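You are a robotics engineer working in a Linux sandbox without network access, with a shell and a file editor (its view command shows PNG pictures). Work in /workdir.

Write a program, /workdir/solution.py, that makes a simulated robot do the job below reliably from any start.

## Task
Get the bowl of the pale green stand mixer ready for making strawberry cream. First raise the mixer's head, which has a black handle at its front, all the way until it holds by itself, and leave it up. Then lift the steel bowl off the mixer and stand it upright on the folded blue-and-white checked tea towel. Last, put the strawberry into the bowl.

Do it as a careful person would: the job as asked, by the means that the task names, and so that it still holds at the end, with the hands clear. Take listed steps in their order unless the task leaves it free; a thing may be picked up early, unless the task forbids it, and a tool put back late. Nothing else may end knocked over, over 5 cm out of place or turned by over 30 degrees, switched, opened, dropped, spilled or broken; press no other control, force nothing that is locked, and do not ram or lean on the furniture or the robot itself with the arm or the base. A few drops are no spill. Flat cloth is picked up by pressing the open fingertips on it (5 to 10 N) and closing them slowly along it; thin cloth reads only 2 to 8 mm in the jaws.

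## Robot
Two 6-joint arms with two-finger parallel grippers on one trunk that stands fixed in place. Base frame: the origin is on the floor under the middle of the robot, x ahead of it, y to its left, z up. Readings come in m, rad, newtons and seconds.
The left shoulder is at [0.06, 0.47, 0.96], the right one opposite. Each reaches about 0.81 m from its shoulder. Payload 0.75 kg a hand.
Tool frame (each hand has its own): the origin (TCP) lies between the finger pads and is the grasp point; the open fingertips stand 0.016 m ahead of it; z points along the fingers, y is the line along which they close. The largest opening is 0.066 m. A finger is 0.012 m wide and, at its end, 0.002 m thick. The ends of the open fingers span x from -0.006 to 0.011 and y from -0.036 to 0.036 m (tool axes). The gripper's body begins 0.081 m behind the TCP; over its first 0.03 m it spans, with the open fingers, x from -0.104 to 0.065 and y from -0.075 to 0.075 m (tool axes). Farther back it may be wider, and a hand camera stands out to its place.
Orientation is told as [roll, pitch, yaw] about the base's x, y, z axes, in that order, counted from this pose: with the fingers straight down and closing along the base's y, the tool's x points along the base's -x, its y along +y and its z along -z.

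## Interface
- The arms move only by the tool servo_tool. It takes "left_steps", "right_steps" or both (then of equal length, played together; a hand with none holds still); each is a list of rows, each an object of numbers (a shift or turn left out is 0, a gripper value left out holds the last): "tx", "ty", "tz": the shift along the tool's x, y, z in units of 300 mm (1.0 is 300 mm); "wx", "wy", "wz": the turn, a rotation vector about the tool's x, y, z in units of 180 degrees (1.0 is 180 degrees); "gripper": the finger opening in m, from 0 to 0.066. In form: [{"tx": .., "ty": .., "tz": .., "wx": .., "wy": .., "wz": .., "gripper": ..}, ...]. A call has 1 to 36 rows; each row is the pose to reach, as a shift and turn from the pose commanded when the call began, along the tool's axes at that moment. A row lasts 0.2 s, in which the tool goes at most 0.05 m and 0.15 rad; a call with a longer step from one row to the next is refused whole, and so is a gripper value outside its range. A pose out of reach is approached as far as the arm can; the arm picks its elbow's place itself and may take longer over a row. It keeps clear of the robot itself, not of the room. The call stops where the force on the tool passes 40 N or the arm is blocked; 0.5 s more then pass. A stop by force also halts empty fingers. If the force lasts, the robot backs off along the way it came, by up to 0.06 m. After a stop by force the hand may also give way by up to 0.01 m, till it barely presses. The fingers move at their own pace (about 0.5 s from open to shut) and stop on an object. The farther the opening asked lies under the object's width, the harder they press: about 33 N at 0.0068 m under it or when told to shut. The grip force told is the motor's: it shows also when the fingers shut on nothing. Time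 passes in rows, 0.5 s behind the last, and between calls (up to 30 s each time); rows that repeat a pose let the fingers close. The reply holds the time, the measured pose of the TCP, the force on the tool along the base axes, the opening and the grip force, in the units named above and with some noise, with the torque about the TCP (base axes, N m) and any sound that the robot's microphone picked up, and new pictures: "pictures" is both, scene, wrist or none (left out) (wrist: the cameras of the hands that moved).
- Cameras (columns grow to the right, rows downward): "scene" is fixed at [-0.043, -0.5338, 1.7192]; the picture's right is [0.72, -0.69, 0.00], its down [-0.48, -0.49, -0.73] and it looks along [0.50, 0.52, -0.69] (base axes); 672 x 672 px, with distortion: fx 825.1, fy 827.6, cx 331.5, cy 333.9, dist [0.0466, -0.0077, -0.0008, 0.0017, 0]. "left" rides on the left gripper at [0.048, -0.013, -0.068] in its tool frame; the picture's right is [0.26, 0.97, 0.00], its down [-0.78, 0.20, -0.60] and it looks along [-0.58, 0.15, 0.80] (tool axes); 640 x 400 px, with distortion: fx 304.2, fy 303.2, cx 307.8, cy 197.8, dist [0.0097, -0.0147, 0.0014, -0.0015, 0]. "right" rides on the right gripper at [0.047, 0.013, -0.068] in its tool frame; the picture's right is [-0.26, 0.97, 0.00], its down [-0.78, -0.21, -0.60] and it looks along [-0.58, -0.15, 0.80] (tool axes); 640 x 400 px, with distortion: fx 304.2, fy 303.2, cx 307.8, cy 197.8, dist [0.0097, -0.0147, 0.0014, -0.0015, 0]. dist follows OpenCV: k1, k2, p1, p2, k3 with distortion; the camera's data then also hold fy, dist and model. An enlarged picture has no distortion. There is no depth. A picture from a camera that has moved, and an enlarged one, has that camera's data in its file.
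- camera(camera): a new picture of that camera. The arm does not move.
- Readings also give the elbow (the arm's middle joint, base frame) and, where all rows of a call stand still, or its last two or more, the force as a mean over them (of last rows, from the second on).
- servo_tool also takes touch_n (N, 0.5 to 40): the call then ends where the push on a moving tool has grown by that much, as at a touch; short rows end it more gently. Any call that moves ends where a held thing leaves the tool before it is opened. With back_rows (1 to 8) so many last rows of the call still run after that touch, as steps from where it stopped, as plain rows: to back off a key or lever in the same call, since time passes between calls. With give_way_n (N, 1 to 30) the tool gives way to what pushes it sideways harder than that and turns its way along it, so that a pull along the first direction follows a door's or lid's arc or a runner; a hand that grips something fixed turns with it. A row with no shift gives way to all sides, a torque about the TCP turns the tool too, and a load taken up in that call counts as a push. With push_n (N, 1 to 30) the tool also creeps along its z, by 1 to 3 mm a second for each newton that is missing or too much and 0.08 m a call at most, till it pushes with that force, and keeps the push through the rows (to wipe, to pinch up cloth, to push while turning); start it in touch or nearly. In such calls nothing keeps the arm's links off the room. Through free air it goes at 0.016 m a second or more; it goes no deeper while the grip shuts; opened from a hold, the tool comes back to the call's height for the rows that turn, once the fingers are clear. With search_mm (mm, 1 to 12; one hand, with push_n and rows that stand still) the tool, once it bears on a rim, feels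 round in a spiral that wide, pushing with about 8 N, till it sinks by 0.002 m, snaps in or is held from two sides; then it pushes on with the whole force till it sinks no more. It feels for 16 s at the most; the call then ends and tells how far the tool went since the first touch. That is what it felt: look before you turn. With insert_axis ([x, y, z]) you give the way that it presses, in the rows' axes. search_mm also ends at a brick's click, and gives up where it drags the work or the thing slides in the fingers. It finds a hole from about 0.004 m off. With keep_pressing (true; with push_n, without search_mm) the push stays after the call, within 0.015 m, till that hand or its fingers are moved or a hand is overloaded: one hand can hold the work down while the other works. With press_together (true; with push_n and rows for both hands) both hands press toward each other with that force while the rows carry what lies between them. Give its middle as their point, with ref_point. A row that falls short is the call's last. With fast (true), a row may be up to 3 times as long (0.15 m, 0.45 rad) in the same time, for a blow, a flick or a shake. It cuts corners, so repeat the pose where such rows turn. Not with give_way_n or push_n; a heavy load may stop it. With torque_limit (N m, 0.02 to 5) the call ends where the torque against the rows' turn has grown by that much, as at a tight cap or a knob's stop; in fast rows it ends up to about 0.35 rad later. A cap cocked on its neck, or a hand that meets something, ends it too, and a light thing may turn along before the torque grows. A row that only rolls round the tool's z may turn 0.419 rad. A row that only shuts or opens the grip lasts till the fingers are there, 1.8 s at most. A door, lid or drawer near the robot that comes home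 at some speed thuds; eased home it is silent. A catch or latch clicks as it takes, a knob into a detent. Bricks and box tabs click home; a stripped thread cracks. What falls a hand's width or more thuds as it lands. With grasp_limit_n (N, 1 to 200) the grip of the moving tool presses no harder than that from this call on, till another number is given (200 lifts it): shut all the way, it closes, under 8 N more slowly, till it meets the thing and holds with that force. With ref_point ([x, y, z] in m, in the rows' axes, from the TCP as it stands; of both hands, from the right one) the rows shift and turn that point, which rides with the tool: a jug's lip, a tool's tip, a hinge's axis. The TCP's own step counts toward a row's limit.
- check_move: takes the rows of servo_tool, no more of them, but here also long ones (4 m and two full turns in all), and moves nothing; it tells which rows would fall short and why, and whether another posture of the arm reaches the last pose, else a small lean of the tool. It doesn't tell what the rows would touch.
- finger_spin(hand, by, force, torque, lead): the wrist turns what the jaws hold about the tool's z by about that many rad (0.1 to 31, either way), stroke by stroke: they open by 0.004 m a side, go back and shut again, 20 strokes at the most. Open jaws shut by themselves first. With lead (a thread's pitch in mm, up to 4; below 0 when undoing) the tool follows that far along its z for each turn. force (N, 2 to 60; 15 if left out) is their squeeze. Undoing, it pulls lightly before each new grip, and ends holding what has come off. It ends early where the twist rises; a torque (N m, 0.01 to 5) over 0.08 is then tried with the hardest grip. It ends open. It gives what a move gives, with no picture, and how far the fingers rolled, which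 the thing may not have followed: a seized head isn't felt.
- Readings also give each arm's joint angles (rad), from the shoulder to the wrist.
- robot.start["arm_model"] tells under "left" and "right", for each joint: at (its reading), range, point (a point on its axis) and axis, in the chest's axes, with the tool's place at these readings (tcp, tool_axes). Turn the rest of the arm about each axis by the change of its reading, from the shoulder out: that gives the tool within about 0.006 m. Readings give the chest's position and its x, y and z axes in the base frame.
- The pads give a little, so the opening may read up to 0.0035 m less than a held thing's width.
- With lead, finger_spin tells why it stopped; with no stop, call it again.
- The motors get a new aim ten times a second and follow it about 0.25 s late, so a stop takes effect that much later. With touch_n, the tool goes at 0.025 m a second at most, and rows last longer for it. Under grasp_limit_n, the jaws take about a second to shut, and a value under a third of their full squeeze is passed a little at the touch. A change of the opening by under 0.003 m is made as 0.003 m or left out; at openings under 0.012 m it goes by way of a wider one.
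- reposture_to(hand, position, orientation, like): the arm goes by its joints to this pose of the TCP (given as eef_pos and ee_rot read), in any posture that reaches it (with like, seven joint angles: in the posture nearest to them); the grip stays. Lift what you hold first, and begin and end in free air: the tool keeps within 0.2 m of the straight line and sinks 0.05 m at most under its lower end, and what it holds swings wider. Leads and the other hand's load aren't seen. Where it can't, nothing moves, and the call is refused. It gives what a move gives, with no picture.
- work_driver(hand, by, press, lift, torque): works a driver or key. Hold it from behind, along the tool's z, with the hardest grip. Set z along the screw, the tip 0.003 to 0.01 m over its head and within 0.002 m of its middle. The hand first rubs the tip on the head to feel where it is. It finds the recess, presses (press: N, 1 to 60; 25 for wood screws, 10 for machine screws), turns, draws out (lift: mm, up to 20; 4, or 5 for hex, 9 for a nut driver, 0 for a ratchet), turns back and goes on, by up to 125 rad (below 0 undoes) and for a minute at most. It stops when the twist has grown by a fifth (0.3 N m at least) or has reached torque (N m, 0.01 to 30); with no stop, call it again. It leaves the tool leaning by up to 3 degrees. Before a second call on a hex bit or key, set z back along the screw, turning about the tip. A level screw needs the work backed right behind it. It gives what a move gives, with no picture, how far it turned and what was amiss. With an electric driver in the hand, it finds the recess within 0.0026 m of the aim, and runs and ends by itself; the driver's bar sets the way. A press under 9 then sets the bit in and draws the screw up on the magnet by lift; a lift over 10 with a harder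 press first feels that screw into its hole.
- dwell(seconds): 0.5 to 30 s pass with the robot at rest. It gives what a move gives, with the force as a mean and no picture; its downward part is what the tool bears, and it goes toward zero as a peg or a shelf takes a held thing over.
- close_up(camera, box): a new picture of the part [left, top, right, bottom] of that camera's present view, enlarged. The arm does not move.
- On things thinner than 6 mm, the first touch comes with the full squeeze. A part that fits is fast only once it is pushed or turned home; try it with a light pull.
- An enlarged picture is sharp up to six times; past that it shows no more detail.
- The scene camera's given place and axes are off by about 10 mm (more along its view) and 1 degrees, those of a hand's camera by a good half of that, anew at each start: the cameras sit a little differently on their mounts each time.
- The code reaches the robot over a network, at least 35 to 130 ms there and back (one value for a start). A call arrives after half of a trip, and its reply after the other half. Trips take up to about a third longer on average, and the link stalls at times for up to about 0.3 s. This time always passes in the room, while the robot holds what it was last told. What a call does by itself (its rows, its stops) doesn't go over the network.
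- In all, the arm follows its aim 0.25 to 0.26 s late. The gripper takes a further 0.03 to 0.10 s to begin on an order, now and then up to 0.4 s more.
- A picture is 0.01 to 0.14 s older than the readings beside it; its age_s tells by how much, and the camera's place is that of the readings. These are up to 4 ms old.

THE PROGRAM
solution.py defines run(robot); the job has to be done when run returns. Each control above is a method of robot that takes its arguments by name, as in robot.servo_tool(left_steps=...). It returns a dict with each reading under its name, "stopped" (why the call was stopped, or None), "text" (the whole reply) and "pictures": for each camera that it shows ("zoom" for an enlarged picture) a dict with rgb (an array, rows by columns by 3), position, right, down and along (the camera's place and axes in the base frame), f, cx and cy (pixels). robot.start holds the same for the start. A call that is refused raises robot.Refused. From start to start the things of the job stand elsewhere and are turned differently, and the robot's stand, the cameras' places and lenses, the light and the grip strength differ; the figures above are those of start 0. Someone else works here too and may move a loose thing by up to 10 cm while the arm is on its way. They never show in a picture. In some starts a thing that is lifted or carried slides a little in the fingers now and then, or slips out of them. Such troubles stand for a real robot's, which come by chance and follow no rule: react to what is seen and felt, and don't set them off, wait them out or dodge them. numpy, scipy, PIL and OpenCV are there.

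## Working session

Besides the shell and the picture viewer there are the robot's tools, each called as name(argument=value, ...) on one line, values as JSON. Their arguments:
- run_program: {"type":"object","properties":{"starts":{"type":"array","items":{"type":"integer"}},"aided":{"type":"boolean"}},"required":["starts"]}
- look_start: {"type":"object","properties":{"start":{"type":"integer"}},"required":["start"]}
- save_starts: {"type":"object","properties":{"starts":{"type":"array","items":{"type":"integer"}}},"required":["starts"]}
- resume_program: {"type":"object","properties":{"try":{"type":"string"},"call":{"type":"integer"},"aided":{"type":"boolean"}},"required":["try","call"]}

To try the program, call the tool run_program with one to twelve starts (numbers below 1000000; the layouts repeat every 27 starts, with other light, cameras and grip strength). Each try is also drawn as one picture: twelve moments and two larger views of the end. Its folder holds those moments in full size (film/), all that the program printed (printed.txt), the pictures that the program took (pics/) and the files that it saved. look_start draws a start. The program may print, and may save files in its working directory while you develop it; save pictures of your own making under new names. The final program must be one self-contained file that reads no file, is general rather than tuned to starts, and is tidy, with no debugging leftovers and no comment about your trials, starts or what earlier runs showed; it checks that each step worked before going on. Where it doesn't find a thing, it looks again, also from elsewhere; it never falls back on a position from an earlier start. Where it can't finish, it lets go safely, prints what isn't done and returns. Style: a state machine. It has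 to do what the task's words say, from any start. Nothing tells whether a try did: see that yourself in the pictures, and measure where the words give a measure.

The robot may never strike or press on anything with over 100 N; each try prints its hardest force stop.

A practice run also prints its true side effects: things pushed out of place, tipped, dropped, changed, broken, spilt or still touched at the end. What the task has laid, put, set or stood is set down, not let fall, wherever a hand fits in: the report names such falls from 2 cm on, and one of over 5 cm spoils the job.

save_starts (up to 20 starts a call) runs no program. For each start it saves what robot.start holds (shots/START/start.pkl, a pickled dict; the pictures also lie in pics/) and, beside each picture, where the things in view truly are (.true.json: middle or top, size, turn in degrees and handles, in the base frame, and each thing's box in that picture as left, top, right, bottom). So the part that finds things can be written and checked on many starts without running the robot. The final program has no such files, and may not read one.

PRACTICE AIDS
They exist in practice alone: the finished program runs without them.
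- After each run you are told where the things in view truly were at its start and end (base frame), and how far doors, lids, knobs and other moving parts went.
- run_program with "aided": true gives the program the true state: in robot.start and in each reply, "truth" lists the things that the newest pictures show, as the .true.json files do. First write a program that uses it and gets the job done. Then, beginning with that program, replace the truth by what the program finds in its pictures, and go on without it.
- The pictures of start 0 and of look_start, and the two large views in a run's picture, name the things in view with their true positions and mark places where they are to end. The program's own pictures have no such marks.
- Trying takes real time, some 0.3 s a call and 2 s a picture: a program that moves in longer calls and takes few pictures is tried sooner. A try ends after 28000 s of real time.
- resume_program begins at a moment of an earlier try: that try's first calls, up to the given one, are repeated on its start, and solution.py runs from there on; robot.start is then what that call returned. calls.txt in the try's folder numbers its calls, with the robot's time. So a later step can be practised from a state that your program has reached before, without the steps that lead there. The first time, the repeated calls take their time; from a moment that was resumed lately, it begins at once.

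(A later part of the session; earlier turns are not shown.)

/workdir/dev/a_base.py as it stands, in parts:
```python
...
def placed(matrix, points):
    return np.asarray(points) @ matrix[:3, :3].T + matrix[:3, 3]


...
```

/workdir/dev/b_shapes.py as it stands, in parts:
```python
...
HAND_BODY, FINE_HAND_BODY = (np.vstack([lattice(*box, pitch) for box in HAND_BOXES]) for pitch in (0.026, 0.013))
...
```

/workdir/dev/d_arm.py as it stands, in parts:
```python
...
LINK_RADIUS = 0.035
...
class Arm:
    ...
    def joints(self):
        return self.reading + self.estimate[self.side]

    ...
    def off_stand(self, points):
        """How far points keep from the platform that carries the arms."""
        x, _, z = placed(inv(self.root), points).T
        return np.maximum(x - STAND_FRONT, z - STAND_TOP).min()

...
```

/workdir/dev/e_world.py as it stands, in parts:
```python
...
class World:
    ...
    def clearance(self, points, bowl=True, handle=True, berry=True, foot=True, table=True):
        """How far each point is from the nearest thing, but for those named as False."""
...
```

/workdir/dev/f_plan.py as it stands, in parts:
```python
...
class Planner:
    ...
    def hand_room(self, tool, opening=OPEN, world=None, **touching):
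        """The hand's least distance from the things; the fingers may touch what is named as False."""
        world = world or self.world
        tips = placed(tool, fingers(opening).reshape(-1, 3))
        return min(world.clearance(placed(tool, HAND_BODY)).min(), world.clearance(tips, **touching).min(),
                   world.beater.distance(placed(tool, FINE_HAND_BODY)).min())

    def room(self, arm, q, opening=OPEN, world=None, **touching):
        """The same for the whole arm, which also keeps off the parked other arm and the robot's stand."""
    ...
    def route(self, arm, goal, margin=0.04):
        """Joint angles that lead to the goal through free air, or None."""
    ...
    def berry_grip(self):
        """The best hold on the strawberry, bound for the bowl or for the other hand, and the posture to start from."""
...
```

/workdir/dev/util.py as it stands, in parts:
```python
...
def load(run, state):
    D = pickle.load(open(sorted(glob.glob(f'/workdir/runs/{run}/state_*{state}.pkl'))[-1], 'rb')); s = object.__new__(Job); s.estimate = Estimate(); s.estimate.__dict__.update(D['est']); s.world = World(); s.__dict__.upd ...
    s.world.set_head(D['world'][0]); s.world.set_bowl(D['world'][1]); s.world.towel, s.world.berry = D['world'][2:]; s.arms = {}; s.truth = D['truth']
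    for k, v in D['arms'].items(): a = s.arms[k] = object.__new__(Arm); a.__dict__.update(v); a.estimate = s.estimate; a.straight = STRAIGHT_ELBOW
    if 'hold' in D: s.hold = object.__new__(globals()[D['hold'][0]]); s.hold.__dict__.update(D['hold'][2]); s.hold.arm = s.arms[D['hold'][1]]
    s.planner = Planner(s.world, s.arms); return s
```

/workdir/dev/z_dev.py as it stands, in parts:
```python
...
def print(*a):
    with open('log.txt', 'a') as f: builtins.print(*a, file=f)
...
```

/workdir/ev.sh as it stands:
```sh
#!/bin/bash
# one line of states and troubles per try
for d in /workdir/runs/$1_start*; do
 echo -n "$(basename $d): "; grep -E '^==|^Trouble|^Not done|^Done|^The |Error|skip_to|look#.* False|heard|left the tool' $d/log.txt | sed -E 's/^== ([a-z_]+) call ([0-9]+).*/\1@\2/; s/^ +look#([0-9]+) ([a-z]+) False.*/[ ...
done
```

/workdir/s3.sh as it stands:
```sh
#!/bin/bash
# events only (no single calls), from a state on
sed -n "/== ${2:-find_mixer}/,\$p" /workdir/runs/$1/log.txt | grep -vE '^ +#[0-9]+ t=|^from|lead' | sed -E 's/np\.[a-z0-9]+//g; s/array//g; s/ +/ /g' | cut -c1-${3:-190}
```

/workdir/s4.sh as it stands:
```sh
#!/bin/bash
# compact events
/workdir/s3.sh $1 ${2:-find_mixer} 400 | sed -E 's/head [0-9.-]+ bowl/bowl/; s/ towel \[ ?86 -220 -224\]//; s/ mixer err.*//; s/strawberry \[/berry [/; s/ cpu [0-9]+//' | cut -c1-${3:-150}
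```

run_program(starts=[76,78,80,92,95,96,75,85,81,88,91,93], aided=true)

```text
start 76: the program ran to its end; ended at 400 s after 121 calls; force stops 0; side effects: none; picture: runs/053_start76/film.png
truly, at the start (base frame, m): stand mixer head middle [0.708, -0.056, 1.036], turned to -0.0 degrees (shut 0.0, open 50.0); mixer bowl middle [0.663, -0.126, 0.866], turned -45.0 degrees; folded tea towel middle [0.58, 0.127, 0.758], turned -45.0 degrees; hulled strawberry middle [0.363, -0.097, 0.768], turned 25.0 degrees
truly, at the end (base frame, m): stand mixer head middle [0.767, 0.004, 1.111], turned to 49.6 degrees (shut 0.0, open 50.0); mixer bowl middle [0.589, 0.107, 0.842], turned -5.0 degrees; folded tea towel middle [0.58, 0.127, 0.758], turned -45.0 degrees; hulled strawberry middle [0.576, 0.092, 0.787], turned -170.0 degrees
truly, parts that move: stand mixer head turns from 0 (shut) to 50 (open) degrees: -0 at the start, -0 to 49.6 on the way, 49.6 at the end; stand mixer beater turns from 0 (shut) to 180 (open) degrees: 0 at the start, 0 to 0.1 on the way, 0.1 at the end

start 78: the program ran to its end; ended at 468 s after 144 calls; force stops 2, the hardest at 40 N; side effects: none; picture: runs/053_start78/film.png
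truly, at the start (base frame, m): stand mixer head middle [0.708, -0.056, 1.036], turned to -0.0 degrees (shut 0.0, open 50.0); mixer bowl middle [0.663, -0.126, 0.866], turned -45.0 degrees; folded tea towel middle [0.58, 0.127, 0.758], turned -45.0 degrees; hulled strawberry middle [0.46, -0.136, 0.768], turned -81.0 degrees
truly, at the end (base frame, m): stand mixer head middle [0.767, 0.004, 1.111], turned to 49.7 degrees (shut 0.0, open 50.0); mixer bowl middle [0.613, 0.106, 0.842], turned -24.0 degrees; folded tea towel middle [0.58, 0.127, 0.758], turned -45.0 degrees; hulled strawberry middle [0.587, 0.108, 0.787], turned 28.0 degrees
truly, parts that move: stand mixer head turns from 0 (shut) to 50 (open) degrees: -0 at the start, -0 to 49.7 on the way, 49.7 at the end; stand mixer beater turns from 0 (shut) to 180 (open) degrees: 0 at the start, 0 to 0.1 on the way, 0.1 at the end

start 80: the program ran to its end; ended at 364 s after 120 calls; force stops 2, the hardest at 40 N; side effects: none; picture: runs/053_start80/film.png
truly, at the start (base frame, m): stand mixer head middle [0.708, -0.056, 1.036], turned to -0.0 degrees (shut 0.0, open 50.0); mixer bowl middle [0.663, -0.126, 0.866], turned -45.0 degrees; folded tea towel middle [0.58, 0.127, 0.758], turned -45.0 degrees; hulled strawberry middle [0.358, -0.079, 0.768], turned 48.0 degrees
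truly, at the end (base frame, m): stand mixer head middle [0.767, 0.004, 1.111], turned to 49.6 degrees (shut 0.0, open 50.0); mixer bowl middle [0.59, 0.104, 0.842], turned -20.0 degrees; folded tea towel middle [0.58, 0.127, 0.758], turned -45.0 degrees; hulled strawberry middle [0.55, 0.097, 0.787], turned -150.0 degrees
truly, parts that move: stand mixer head turns from 0 (shut) to 50 (open) degrees: -0 at the start, -0 to 49.7 on the way, 49.6 at the end; stand mixer beater turns from 0 (shut) to 180 (open) degrees: 0 at the start, 0 to 0.1 on the way, 0.1 at the end; stand mixer speed dial turns from 0 (shut) to 120 (open) degrees: 0 at the start, 0 to 0 on the way, 0 at the end

start 92: the program ran to its end; ended at 510 s after 167 calls; force stops 7, the hardest at 40 N; side effects: none; picture: runs/053_start92/film.png
truly, at the start (base frame, m): stand mixer head middle [0.708, -0.056, 1.036], turned to -0.0 degrees (shut 0.0, open 50.0); mixer bowl middle [0.663, -0.126, 0.866], turned -45.0 degrees; folded tea towel middle [0.58, 0.127, 0.758], turned -45.0 degrees; hulled strawberry middle [0.421, -0.133, 0.768], turned -112.0 degrees
truly, at the end (base frame, m): stand mixer head middle [0.767, 0.003, 1.111], turned to 49.2 degrees (shut 0.0, open 50.0); mixer bowl middle [0.593, 0.131, 0.842], turned -3.0 degrees; folded tea towel middle [0.58, 0.127, 0.758], turned -45.0 degrees; hulled strawberry middle [0.589, 0.125, 0.791], turned -80.0 degrees
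truly, parts that move: stand mixer head turns from 0 (shut) to 50 (open) degrees: -0 at the start, -0 to 49.2 on the way, 49.2 at the end; stand mixer beater turns from 0 (shut) to 180 (open) degrees: 0 at the start, 0 to 0.1 on the way, 0.1 at the end

start 95: the program ran to its end; ended at 463 s after 157 calls; force stops 0; side effects: none; picture: runs/053_start95/film.png
truly, at the start (base frame, m): stand mixer head middle [0.708, -0.056, 1.036], turned to -0.0 degrees (shut 0.0, open 50.0); mixer bowl middle [0.663, -0.126, 0.866], turned -45.0 degrees; folded tea towel middle [0.58, 0.127, 0.758], turned -45.0 degrees; hulled strawberry middle [0.489, -0.037, 0.768], turned 125.0 degrees
truly, at the end (base frame, m): stand mixer head middle [0.766, 0.003, 1.111], turned to 49.0 degrees (shut 0.0, open 50.0); mixer bowl middle [0.602, 0.122, 0.842], turned -12.0 degrees; folded tea towel middle [0.58, 0.127, 0.758], turned -45.0 degrees; hulled strawberry middle [0.607, 0.111, 0.791], turned 122.0 degrees
truly, parts that move: stand mixer head turns from 0 (shut) to 50 (open) degrees: -0 at the start, -0 to 49 on the way, 49 at the end; stand mixer beater turns from 0 (shut) to 180 (open) degrees: 0 at the start, 0 to 0.1 on the way, 0.1 at the end

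start 96: the program ran to its end; ended at 436 s after 154 calls; force stops 2, the hardest at 40 N; side effects: none; picture: runs/053_start96/film.png
truly, at the start (base frame, m): stand mixer head middle [0.708, -0.056, 1.036], turned to -0.0 degrees (shut 0.0, open 50.0); mixer bowl middle [0.663, -0.126, 0.866], turned -45.0 degrees; folded tea towel middle [0.58, 0.127, 0.758], turned -45.0 degrees; hulled strawberry middle [0.486, 0.025, 0.768], turned -37.0 degrees
truly, at the end (base frame, m): stand mixer head middle [0.767, 0.004, 1.111], turned to 49.7 degrees (shut 0.0, open 50.0); mixer bowl middle [0.603, 0.121, 0.842], turned -17.0 degrees; folded tea towel middle [0.58, 0.127, 0.758], turned -45.0 degrees; hulled strawberry middle [0.608, 0.11, 0.791], turned -72.0 degrees
truly, parts that move: stand mixer head turns from 0 (shut) to 50 (open) degrees: -0 at the start, -0 to 49.7 on the way, 49.7 at the end; stand mixer beater turns from 0 (shut) to 180 (open) degrees: 0 at the start, 0 to 0.1 on the way, 0.1 at the end

start 75: the program ran to its end; ended at 250 s after 107 calls; force stops 0; side effects: none; picture: runs/053_start75/film.png
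truly, at the start (base frame, m): stand mixer head middle [0.637, -0.056, 1.036], turned to -0.0 degrees (shut 0.0, open 50.0); mixer bowl middle [0.593, -0.126, 0.866], turned -45.0 degrees; folded tea towel middle [0.509, 0.127, 0.758], turned -45.0 degrees; hulled strawberry middle [0.422, -0.005, 0.768], turned 36.0 degrees
truly, at the end (base frame, m): stand mixer head middle [0.697, 0.005, 1.112], turned to 50.0 degrees (shut 0.0, open 50.0); mixer bowl middle [0.534, 0.12, 0.842], turned -18.0 degrees; folded tea towel middle [0.509, 0.127, 0.758], turned -45.0 degrees; hulled strawberry middle [0.503, 0.142, 0.787], turned 108.0 degrees
truly, parts that move: stand mixer head turns from 0 (shut) to 50 (open) degrees: -0 at the start, -0 to 50 on the way, 50 at the end; stand mixer beater turns from 0 (shut) to 180 (open) degrees: 0 at the start, 0 to 0 on the way, 0 at the end; stand mixer speed dial turns from 0 (shut) to 120 (open) degrees: 0 at the start, 0 to 0 on the way, 0 at the end

start 85: the program ran to its end; ended at 246 s after 98 calls; force stops 0; side effects: none; picture: runs/053_start85/film.png
truly, at the start (base frame, m): stand mixer head middle [0.637, -0.056, 1.036], turned to -0.0 degrees (shut 0.0, open 50.0); mixer bowl middle [0.593, -0.126, 0.866], turned -45.0 degrees; folded tea towel middle [0.509, 0.127, 0.758], turned -45.0 degrees; hulled strawberry middle [0.444, -0.018, 0.768], turned -26.0 degrees
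truly, at the end (base frame, m): stand mixer head middle [0.697, 0.004, 1.111], turned to 49.7 degrees (shut 0.0, open 50.0); mixer bowl middle [0.539, 0.123, 0.842], turned -22.0 degrees; folded tea towel middle [0.509, 0.128, 0.758], turned -45.0 degrees; hulled strawberry middle [0.542, 0.112, 0.791], turned -47.0 degrees
truly, parts that move: stand mixer head turns from 0 (shut) to 50 (open) degrees: -0 at the start, -0 to 50 on the way, 49.7 at the end; stand mixer beater turns from 0 (shut) to 180 (open) degrees: 0 at the start, 0 to 0 on the way, 0 at the end; stand mixer speed dial turns from 0 (shut) to 120 (open) degrees: 0 at the start, 0 to 0 on the way, 0 at the end

start 81: the program ran to its end; ended at 383 s after 147 calls; force stops 8, the hardest at 40 N; side effects: none; picture: runs/053_start81/film.png
truly, at the start (base frame, m): stand mixer head middle [0.672, -0.02, 1.036], turned to -0.0 degrees (shut 0.0, open 50.0); mixer bowl middle [0.628, -0.091, 0.866], turned -45.0 degrees; folded tea towel middle [0.544, 0.163, 0.758], turned -45.0 degrees; hulled strawberry middle [0.311, -0.115, 0.768], turned -101.0 degrees
truly, at the end (base frame, m): stand mixer head middle [0.732, 0.04, 1.111], turned to 49.8 degrees (shut 0.0, open 50.0); mixer bowl middle [0.563, 0.154, 0.842], turned -23.0 degrees; folded tea towel middle [0.545, 0.163, 0.758], turned -45.0 degrees; hulled strawberry middle [0.554, 0.157, 0.787], turned -21.0 degrees
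truly, parts that move: stand mixer head turns from 0 (shut) to 50 (open) degrees: -0 at the start, -0 to 50 on the way, 49.8 at the end; stand mixer beater turns from 0 (shut) to 180 (open) degrees: 0 at the start, 0 to 0.1 on the way, 0.1 at the end; stand mixer speed dial turns from 0 (shut) to 120 (open) degrees: 0 at the start, 0 to 0 on the way, 0 at the end

start 88: the program ran to its end; ended at 237 s after 97 calls; force stops 4, the hardest at 40 N; side effects: none; picture: runs/053_start88/film.png
truly, at the start (base frame, m): stand mixer head middle [0.64, 0.261, 1.036], turned to -0.0 degrees (shut 0.0, open 50.0); mixer bowl middle [0.658, 0.18, 0.866], turned 0.0 degrees; folded tea towel middle [0.42, 0.3, 0.758], turned 0.0 degrees; hulled strawberry middle [0.407, -0.042, 0.768], turned -152.0 degrees
truly, at the end (base frame, m): stand mixer head middle [0.641, 0.346, 1.111], turned to 49.8 degrees (shut 0.0, open 50.0); mixer bowl middle [0.407, 0.265, 0.842], turned -102.0 degrees; folded tea towel middle [0.42, 0.3, 0.758], turned 0.0 degrees; hulled strawberry middle [0.407, -0.042, 0.768], turned -152.0 degrees; stand mixer speed dial middle [0.714, 0.396, 1.056], turned to 0.0 degrees (shut 0.0, open 120.0)
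truly, parts that move: stand mixer head turns from 0 (shut) to 50 (open) degrees: -0 at the start, -0 to 50 on the way, 49.8 at the end; stand mixer beater turns from 0 (shut) to 180 (open) degrees: 0 at the start, 0 to 0.1 on the way, 0.1 at the end; stand mixer speed dial turns from 0 (shut) to 120 (open) degrees: 0 at the start, 0 to 0 on the way, 0 at the end

start 91: the program ran to its end; ended at 362 s after 129 calls; force stops 0; side effects: none; picture: runs/053_start91/film.png
truly, at the start (base frame, m): stand mixer head middle [0.672, -0.091, 1.036], turned to -0.0 degrees (shut 0.0, open 50.0); mixer bowl middle [0.628, -0.161, 0.866], turned -45.0 degrees; folded tea towel middle [0.544, 0.092, 0.758], turned -45.0 degrees; hulled strawberry middle [0.402, -0.169, 0.768], turned 46.0 degrees
truly, at the end (base frame, m): stand mixer head middle [0.732, -0.031, 1.111], turned to 49.8 degrees (shut 0.0, open 50.0); mixer bowl middle [0.571, 0.101, 0.842], turned -7.0 degrees; folded tea towel middle [0.545, 0.092, 0.758], turned -45.0 degrees; hulled strawberry middle [0.528, 0.111, 0.787], turned -54.0 degrees
truly, parts that move: stand mixer head turns from 0 (shut) to 50 (open) degrees: -0 at the start, -0 to 49.8 on the way, 49.8 at the end; stand mixer beater turns from 0 (shut) to 180 (open) degrees: 0 at the start, 0 to 0 on the way, 0 at the end; stand mixer speed dial turns from 0 (shut) to 120 (open) degrees: 0 at the start, 0 to 0 on the way, 0 at the end

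start 93: the program ran to its end; ended at 360 s after 115 calls; force stops 2, the hardest at 40 N; side effects: none; picture: runs/053_start93/film.png
truly, at the start (base frame, m): stand mixer head middle [0.637, -0.127, 1.036], turned to -0.0 degrees (shut 0.0, open 50.0); mixer bowl middle [0.593, -0.197, 0.866], turned -45.0 degrees; folded tea towel middle [0.509, 0.057, 0.758], turned -45.0 degrees; hulled strawberry middle [0.303, -0.169, 0.768], turned -16.0 degrees
truly, at the end (base frame, m): stand mixer head middle [0.696, -0.067, 1.111], turned to 49.5 degrees (shut 0.0, open 50.0); mixer bowl middle [0.538, 0.057, 0.842], turned -8.0 degrees; folded tea towel middle [0.509, 0.057, 0.758], turned -45.0 degrees; hulled strawberry middle [0.504, 0.041, 0.787], turned -10.0 degrees; stand mixer beater middle [0.577, -0.187, 1.072], turned to 0.0 degrees (shut 0.0, open 180.0)
truly, parts that move: stand mixer head turns from 0 (shut) to 50 (open) degrees: -0 at the start, -0 to 50 on the way, 49.5 at the end; stand mixer beater turns from 0 (shut) to 180 (open) degrees: 0 at the start, 0 to 0 on the way, 0 at the end
```

```bash
cd /workdir; ./ev.sh 053 700; ./s4.sh 053_start88 carry_bowl 170 | head -70
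```

```text
053_start75: grasp_handle@0 grasp_bowl@36 carry_bowl@42 grasp_berry@83 [no fit left#89] carry_berry@94 Done. 

053_start76: grasp_handle@0 grasp_bowl@49 carry_bowl@55 grasp_berry@85 [no fit left#97] carry_berry@102 Done. 

053_start78: grasp_handle@0 grasp_bowl@48 carry_bowl@54 grasp_berry@86 [no fit right#88] carry_berry@95 grasp_berry@105 [no fit left#115] carry_berry@121 [no fit left#125] Done. 

053_start80: grasp_handle@0 grasp_bowl@43 carry_bowl@49 grasp_berry@78 * skip_to None [no fit left#90] Trouble: the strawberry is not where it was. recover@91 grasp_berry@94 [no fit left#96] carry_berry@101 [no fit left#105] Done. 

053_start81: grasp_handle@0 grasp_bowl@53 carry_bowl@59 grasp_bowl@88 * skip_to None carry_bowl@102 grasp_berry@126 [no fit left#128] carry_berry@133 Done. 

053_start85: grasp_handle@0 grasp_bowl@35 carry_bowl@42 [no fit scene#71] grasp_berry@73 [no fit left#80] carry_berry@85 Done. 

053_start88: grasp_handle@0 grasp_bowl@43 carry_bowl@50 [no fit scene#73] grasp_berry@75 Trouble: the left arm has no free way. recover@75 grasp_berry@78 Trouble: the left arm has no free way. recover@78 grasp_berry@81 Trouble: the left arm has no free way. recover@81 grasp_berry@84 Trouble: the left arm has no free way. recover@84 grasp_berry@87 Trouble: the left arm has no free way. recover@87 grasp_berry@90 Trouble: the left arm has no free way. recover@90 grasp_berry@93 Trouble: the left arm has no free way. recover@93 Not done: putting the strawberry into the bowl. 

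053_start91: grasp_handle@0 grasp_bowl@35 carry_bowl@42 grasp_berry@80 [no fit right#82] carry_berry@88 grasp_berry@96 [no fit left#105] carry_berry@110 Done. 

053_start92: grasp_handle@0 grasp_bowl@55 carry_bowl@61 grasp_bowl@98 * skip_to None carry_bowl@116 grasp_berry@134 [no fit left#137] carry_berry@147 Done. 

053_start93: grasp_handle@0 grasp_bowl@35 carry_bowl@42 grasp_berry@73 [no fit left#82] carry_berry@91 Done. 

053_start95: grasp_handle@0 grasp_bowl@48 [no fit right#50] Trouble: the bowl's rim is not where it was. recover@50 grasp_bowl@53 carry_bowl@59 grasp_bowl@87 carry_bowl@103 grasp_berry@124 carry_berry@132 Done. 

053_start96: grasp_handle@0 grasp_bowl@43 carry_bowl@49 grasp_bowl@79 * skip_to None carry_bowl@96 grasp_berry@125 carry_berry@132 Done. 

== carry_bowl call 50 bowl [ 205 0 -116] tilt 0 yaw 0 foot 0.79 towel [ 85 -220 -224] berry [ 427 -233 -214]
* moved bowl [211 7 -96] tilt 4 yaw -3 foot 0.803 towel [ 85 -220 -224] berry [ 427 -233 -214] nominal [208. 3. -20.] load [ -4. -23. -5. 9. -15. 21.]
* moved bowl [ 101 -223 -98] tilt 11 yaw -95 foot 0.785 towel [ 85 -220 -224] berry [ 427 -233 -214] nominal [ 95. -212. -23.] load [ -4. -13. -5. -7. -3. 31.]
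== aim_bowl call 58 bowl [ 101 -223 -98] tilt 11 yaw -95 foot 0.785 towel [ 85 -220 -224] berry [ 427 -233 -214]
 look#59 scene True head:120/152 handle:38/40 foot:39/43 shift [ 0.1 0.7 -0.3] [-0. 0. 0.] |z| 0.2
* fit_bowl mid [ 98 -224 -101] foot [ 100 -239 -175] tilt 11.4
* find_towel None
* moved bowl [ 98 -218 -118] tilt 6 yaw -98 foot 0.774 towel [ 85 -220 -224] berry [ 427 -233 -214] nominal [ 94. -210. -46.] load [ -4. -15. 4. -7. -2. 26.]
== stand_bowl call 60 bowl [ 98 -218 -118] tilt 6 yaw -98 foot 0.774 towel [ 85 -220 -224] berry [ 427 -233 -214]
* let go bowl [ 98 -219 -135] tilt 7 yaw -98 foot 0.754 towel [ 85 -220 -224] berry [ 427 -233 -214]
== check_head call 72 bowl [ 102 -231 -141] tilt 0 yaw -102 foot 0.767 towel [ 85 -222 -225] berry [ 427 -235 -215]
 look#73 scene False rim:22/90 foot:36/43 shift [-0.5 -1.3 -0.2] [-0. 0.1 -0.1] |z| 0.9
* find_head 49.6
== check_bowl call 73 bowl [ 102 -231 -141] tilt 0 yaw -102 foot 0.767 towel [ 85 -222 -225] berry [ 427 -235 -215]
 look#74 scene True head:84/102 handle:29/38 foot:22/43 shift [-0.3 -2.4 -1. ] [ 0. -0. -0.] |z| 0.7
* fit_bowl mid [ 106 -230 -142] foot [ 106 -231 -217] tilt 0.2
* find_towel None
== check_berry call 74 bowl [ 102 -231 -141] tilt 0 yaw -102 foot 0.767 towel [ 85 -222 -225] berry [ 427 -235 -215]
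 look#75 scene True head:85/102 handle:32/38 foot:25/43 rim:88/90 shift [-0. -2.1 -0.8] [ 0. 0. -0.] |z| 0.5
* find_berry [ 435 -234 -215]
== grasp_berry call 75 bowl [ 102 -231 -141] tilt 0 yaw -102 foot 0.767 towel [ 85 -222 -225] berry [ 427 -235 -215]
* berry_grip left tilt 40 goal [ 106 -198 -174] 24 [-1.1 0.5 1.7 0.7 0.3 -0.9] [-0.6 -0. 2. 0.4 0.8 -0.9]
Trouble: the left arm has no free way.
== recover call 75 bowl [ 102 -231 -141] tilt 0 yaw -102 foot 0.767 towel [ 85 -222 -225] berry [ 427 -235 -215]
== check_head call 75 bowl [ 102 -231 -141] tilt 0 yaw -102 foot 0.767 towel [ 85 -222 -225] berry [ 427 -235 -215]
 look#76 scene True rim:88/90 foot:30/43 shift [ 0.2 0.9 -0.1] [0. 0. 0.1] |z| 0.2
* find_head 49.2
== check_bowl call 76 bowl [ 102 -231 -141] tilt 0 yaw -102 foot 0.767 towel [ 85 -222 -225] berry [ 427 -235 -215]
 look#77 scene True head:86/102 handle:35/38 foot:26/43 shift [ 0.2 -0.8 -1.3] [ 0. -0. -0.] |z| 0.5
* fit_bowl mid [ 109 -230 -141] foot [ 110 -230 -216] tilt 0.3
* find_towel None
== check_berry call 77 bowl [ 102 -231 -141] tilt 0 yaw -102 foot 0.767 towel [ 85 -222 -225] berry [ 427 -235 -215]
 look#78 scene True head:86/102 handle:35/38 foot:26/43 rim:88/90 shift [ 0.4 -0.5 -1. ] [ 0. 0. -0.] |z| 0.3
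* find_berry [ 436 -234 -215]
== grasp_berry call 78 bowl [ 102 -231 -141] tilt 0 yaw -102 foot 0.767 towel [ 85 -222 -225] berry [ 427 -235 -215]
* berry_grip left tilt 40 goal [ 109 -198 -173] 24 [-1.1 0.5 1.7 0.7 0.3 -0.9] [-0.6 -0. 2. 0.3 0.8 -0.9]
Trouble: the left arm has no free way.
== recover call 78 bowl [ 102 -231 -141] tilt 0 yaw -102 foot 0.767 towel [ 85 -222 -225] berry [ 427 -235 -215]
== check_head call 78 bowl [ 102 -231 -141] tilt 0 yaw -102 foot 0.767 towel [ 85 -222 -225] berry [ 427 -235 -215]
 look#79 scene True rim:86/90 foot:26/43 shift [ 0.1 1.4 -0.2] [0. 0. 0.1] |z| 0.2
* find_head 49.1
== check_bowl call 79 bowl [ 102 -231 -141] tilt 0 yaw -102 foot 0.767 towel [ 85 -222 -225] berry [ 427 -235 -215]
 look#80 scene True head:83/102 handle:36/38 foot:27/43 shift [ 0.1 -0.3 -0.7] [ 0. 0. -0.] |z| 0.2
* fit_bowl mid [ 110 -229 -141] foot [ 110 -230 -216] tilt 0.3
* find_towel None
== check_berry call 80 bowl [ 102 -231 -140] tilt 0 yaw -102 foot 0.767 towel [ 85 -222 -224] berry [ 427 -235 -214]
 look#81 scene True head:82/102 handle:36/38 foot:27/43 rim:88/90 shift [ 0.3 -0.1 -0.5] [ 0. 0. -0.] |z| 0.2
* find_berry [ 436 -233 -215]
== grasp_berry call 81 bowl [ 102 -231 -140] tilt 0 yaw -102 foot 0.767 towel [ 85 -222 -224] berry [ 427 -235 -214]
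* berry_grip left tilt 40 goal [ 141 -229 -173] 24 [-1.1 0.5 1.7 0.7 0.3 2.3] [-0.3 0.1 1.9 -0.5 1.1 1.5]
Trouble: the left arm has no free way.
== recover call 81 bowl [ 102 -231 -140] tilt 0 yaw -102 foot 0.767 towel [ 85 -222 -224] berry [ 427 -235 -214]
== check_head call 81 bowl [ 102 -231 -140] tilt 0 yaw -102 foot 0.767 towel [ 85 -222 -224] berry [ 427 -235 -214]
 look#82 scene True rim:86/90 foot:27/43 shift [-0. 1.3 -0.1] [0. 0. 0.1] |z| 0.2
* find_head 48.7
== check_bowl call 82 bowl [ 102 -231 -140] tilt 0 yaw -102 foot 0.767 towel [ 85 -222 -224] berry [ 427 -235 -214]
 look#83 scene True head:85/102 handle:36/38 foot:27/43 shift [ 0.3 -0.3 -1. ] [ 0. -0. -0.] |z| 0.5
* fit_bowl mid [ 111 -229 -141] foot [ 111 -229 -216] tilt 0.3
* find_towel None
== check_berry call 83 bowl [ 102 -231 -140] tilt 0 yaw -102 foot 0.767 towel [ 85 -222 -224] berry [ 427 -235 -214]
 look#84 scene True head:83/102 handle:36/38 foot:29/43 rim:88/90 shift [ 0.4 -0.3 -0.8] [ 0. 0. -0.] |z| 0.3
* find_berry [ 437 -232 -215]
== grasp_berry call 84 bowl [ 102 -231 -140] tilt 0 yaw -102 foot 0.767 towel [ 85 -222 -224] berry [ 427 -235 -214]
* berry_grip left tilt 30 goal [ 111 -197 -173] 24 [-1. 0.6 1.5 -0.1 0.5 0.1] [-0.6 -0. 2. 0.3 0.8 -0.9]
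Trouble: the left arm has no free way.
== recover call 84 bowl [ 102 -231 -140] tilt 0 yaw -102 foot 0.767 towel [ 85 -222 -224] berry [ 427 -235 -214]
== check_head call 84 bowl [ 102 -231 -140] tilt 0 yaw -102 foot 0.767 towel [ 85 -222 -224] berry [ 427 -235 -214]
 look#85 scene True rim:85/90 foot:28/43 shift [ 0. 1.2 -0.1] [0. 0. 0.1] |z| 0.2
* find_head 49.0
== check_bowl call 85 bowl [ 102 -231 -140] tilt 0 yaw -102 foot 0.767 towel [ 85 -222 -224] berry [ 427 -235 -214]
```

```bash
cd /workdir; sed -n '/== stand_bowl/,/== check_head/p' runs/053_start88/log.txt | cut -c1-200 | head -30; grep 'look#' runs/053_start88/log.txt | cut -c1-200 | head -14; cd dev; cat > t26.py <<'EOF'
from util import *
mm=lambda v:(np.asarray(v)*1e3).round().astype(int)
s=load('053_start88','075_grasp_berry'); P=s.planner; w=s.world; a=s.arms['left']
def parts(arm,q):
    tool,line=arm.parts(q)
    return dict(hand=P.hand_room(tool),links=w.clearance(line).min()-LINK_RADIUS,stand=min(arm.off_stand(line[4:])-0.02,arm.off_stand(placed(tool,HAND_BODY))),room=P.room(arm,q))
g,q=P.berry_grip()
print(a.joints.round(2),q.round(2))
for t in np.linspace(0,1,16): print(round(t,2),{k:int(v*1e3) for k,v in parts(a,a.joints+(q-a.joints)*t).items()})
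print('to park',P.route(a,a.parked))
b=copy.copy(a); b.reading=a.rest; P.arms['left']=b; print('from park',P.route(b,q))
EOF
python t26.py
```

```text
== stand_bowl call 60 cpu 17 head 50.0 bowl [  98 -218 -118] tilt 6 yaw -98 foot 0.774 towel [  85 -220 -224] strawberry [ 427 -233 -214]
   #61 t=147 l rows=1 F=[1.9, 0.5, 0.1] w=0.0068 g=32.9 p [   4 -244  -70] q [-0.05  0.53  1.54 -0.38  1.79 -0.13]
   #62 t=148 l rows=1 F=[2.0, 0.9, 0.2] w=0.0068 g=33.1 p [   4 -244  -77] q [-0.05  0.54  1.55 -0.38  1.77 -0.12]
   #63 t=149 l rows=1 F=[1.7, 1.4, 0.9] w=0.0068 g=33.4 p [   4 -245  -83] q [-0.05  0.55  1.55 -0.37  1.76 -0.12]
   #64 t=150 l rows=1 F=[2.4, 0.3, 3.5] w=0.0068 g=33.4 p [   4 -244  -83] q [-0.05  0.55  1.55 -0.37  1.76 -0.11]
   #65 t=151 l rows=1 F=[1.4, 1.2, 2.8] w=0.0068 g=33.4 p [   3 -244  -83] q [-0.05  0.55  1.55 -0.37  1.76 -0.11]
   #66 t=152 l rows=1 F=[-6.5, 3.7, 8.0] w=0.0065 g=32.5 p [   3 -245  -84] q [-0.05  0.55  1.56 -0.37  1.76 -0.11]
   #67 t=152 l rows=1 F=[-0.7, 4.0, 10.5] w=0.0065 g=33.0 p [   1 -245  -86] q [-0.05  0.55  1.56 -0.37  1.76 -0.11]
   #68 t=153 l rows=1 F=[0.5, 4.2, 10.1] w=0.0065 g=33.0 p [   1 -244  -86] q [-0.05  0.55  1.56 -0.37  1.75 -0.11]
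* let go head 50.0 bowl [  98 -219 -135] tilt 7 yaw -98 foot 0.754 towel [  85 -220 -224] strawberry [ 427 -233 -214]
   #69 t=154 l rows=1 F=[-12.4, 0.7, -5.0] w=0.0061 g=32.8 p [   1 -245  -86] q [-0.05  0.55  1.56 -0.37  1.76 -0.12]
   #70 t=155 l rows=3 F=[-5.7, -1.0, -2.6] w=0.0364 g=0.5 p [   2 -245  -85] q [-0.05  0.55  1.55 -0.38  1.76 -0.11]
   #71 t=159 l rows=33 F=[2.0, 1.2, 1.8] w=0.036 g=0.0 ['the left wrist leant on something, up to 29 N', 'stopped in row 15: FORCE'] p [ -37 -183  -18] q [ 0.1   0.7   1.13 -0.54  2.11 -0.04]
   #72 t=160 l rows=3 F=[-8.9, -0.4, -0.7] w=0.066 g=0.0 ['the left wrist leant on something, up to 30 N'] p [ -37 -184  -18] q [ 0.1   0.7   1.13 -0.54  2.12 -0.04]
== check_head call 72 cpu 18 head 50.0 bowl [ 102 -231 -141] tilt 0 yaw -102 foot 0.767 towel [  85 -222 -225] strawberry [ 427 -235 -215]
  look#2 left True head:84/114 handle:18/35 foot:7/19 rim:41/46 shift [ -0.    8.1 -21.5] [ 0.7 -0.1 -0.8] |z| 1.8 mixer err [ 10.  -3. -12.  -7.]
  look#4 left True head:8/13 handle:25/38 foot:0/0 rim:12/12 shift [ 7.8 -1.4  7. ] [ 2.1 -1.5 -1.1] |z| 1.7 mixer err [ 3. -2. -8. -1.]
  look#7 left True head:18/24 handle:19/34 foot:0/0 rim:15/16 shift [ 0.1  0.4 -0.2] [ 0.1 -0.   0. ] |z| 0.5 mixer err [ 2. -2. -7. -1.]
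  look#41 scene True rim:83/90 foot:32/36 shift [ 0.4 -0.8 -0.3] [ 0.   0.1 -0. ] |z| 0.3 mixer err [ 3. -2. -7. -0.]
  look#42 scene True head:122/162 handle:39/40 foot:30/36 shift [ 0.   1.5 -0.9] [-0.  0.  0.] |z| 0.3 mixer err [ 2. -2. -6. -1.]
  look#43 scene True head:121/162 handle:38/40 foot:31/36 shift [ 0.2  0.7 -0.4] [-0.  0.  0.] |z| 0.2 mixer err [ 2. -2. -6. -2.]
  look#45 left True rim:35/44 foot:10/19 shift [ 1.6 -0.4 -0.8] [ 0.  -0.1 -0.4] |z| 0.7 mixer err [ 2. -2. -4. -1.]
  look#59 scene True head:120/152 handle:38/40 foot:39/43 shift [ 0.1  0.7 -0.3] [-0.  0.  0.] |z| 0.2 mixer err [ 2. -2. -4. -1.]
  look#73 scene False rim:22/90 foot:36/43 shift [-0.5 -1.3 -0.2] [-0.   0.1 -0.1] |z| 0.9 mixer err [-0. -2. -5. -1.]
  look#74 scene True head:84/102 handle:29/38 foot:22/43 shift [-0.3 -2.4 -1. ] [ 0. -0. -0.] |z| 0.7 mixer err [ 0. -2. -5. -0.]
  look#75 scene True head:85/102 handle:32/38 foot:25/43 rim:88/90 shift [-0.  -2.1 -0.8] [ 0.  0. -0.] |z| 0.5 mixer err [ 1. -2. -4.  1.]
  look#76 scene True rim:88/90 foot:30/43 shift [ 0.2  0.9 -0.1] [0.  0.  0.1] |z| 0.2 mixer err [ 1. -2. -4.  0.]
  look#77 scene True head:86/102 handle:35/38 foot:26/43 shift [ 0.2 -0.8 -1.3] [ 0. -0. -0.] |z| 0.5 mixer err [ 1. -1. -4.  1.]
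  look#78 scene True head:86/102 handle:35/38 foot:26/43 rim:88/90 shift [ 0.4 -0.5 -1. ] [ 0.  0. -0.] |z| 0.3 mixer err [ 1. -1. -3.  1.]
[ 0.1   0.7   1.13 -0.54  2.12 -0.04] [-1.07  0.54  1.7   0.7   0.28 -0.9 ]
0.0 {'hand': -3, 'links': 17, 'stand': 249, 'room': -3}
0.07 {'hand': -18, 'links': -17, 'stand': 248, 'room': -18}
0.13 {'hand': -30, 'links': -34, 'stand': 247, 'room': -34}
0.2 {'hand': -36, 'links': -25, 'stand': 246, 'room': -36}
0.27 {'hand': -36, 'links': -13, 'stand': 245, 'room': -36}
0.33 {'hand': -31, 'links': 1, 'stand': 235, 'room': -31}
0.4 {'hand': -16, 'links': 20, 'stand': 225, 'room': -16}
0.47 {'hand': 0, 'links': 41, 'stand': 223, 'room': 0}
0.53 {'hand': 0, 'links': 66, 'stand': 221, 'room': 0}
0.6 {'hand': 0, 'links': 80, 'stand': 200, 'room': 0}
0.67 {'hand': 2, 'links': 75, 'stand': 195, 'room': 2}
0.73 {'hand': -3, 'links': 74, 'stand': 179, 'room': -3}
0.8 {'hand': 1, 'links': 78, 'stand': 166, 'room': 1}
0.87 {'hand': 8, 'links': 88, 'stand': 141, 'room': 8}
0.93 {'hand': 12, 'links': 107, 'stand': 117, 'room': 12}
1.0 {'hand': 49, 'links': 127, 'stand': 81, 'room': 49}
to park [array([0.25367598, 0.36693597, 1.43804696, 0.13952661, 2.04484727, 0.09760239]), array([-0.01694788, -0.32794813,  1.5848982 ,  0.0355273 ,  1.89037071, -0.02997891])]
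from park [array([-0.7248712 , -0.20374175,  1.61888904,  0.12040902,  0.89583973, -0.11526677]), array([-1.06696864,  0.54261496,  1.70427766,  0.70381751,  0.28080523, -0.90317127])]
```

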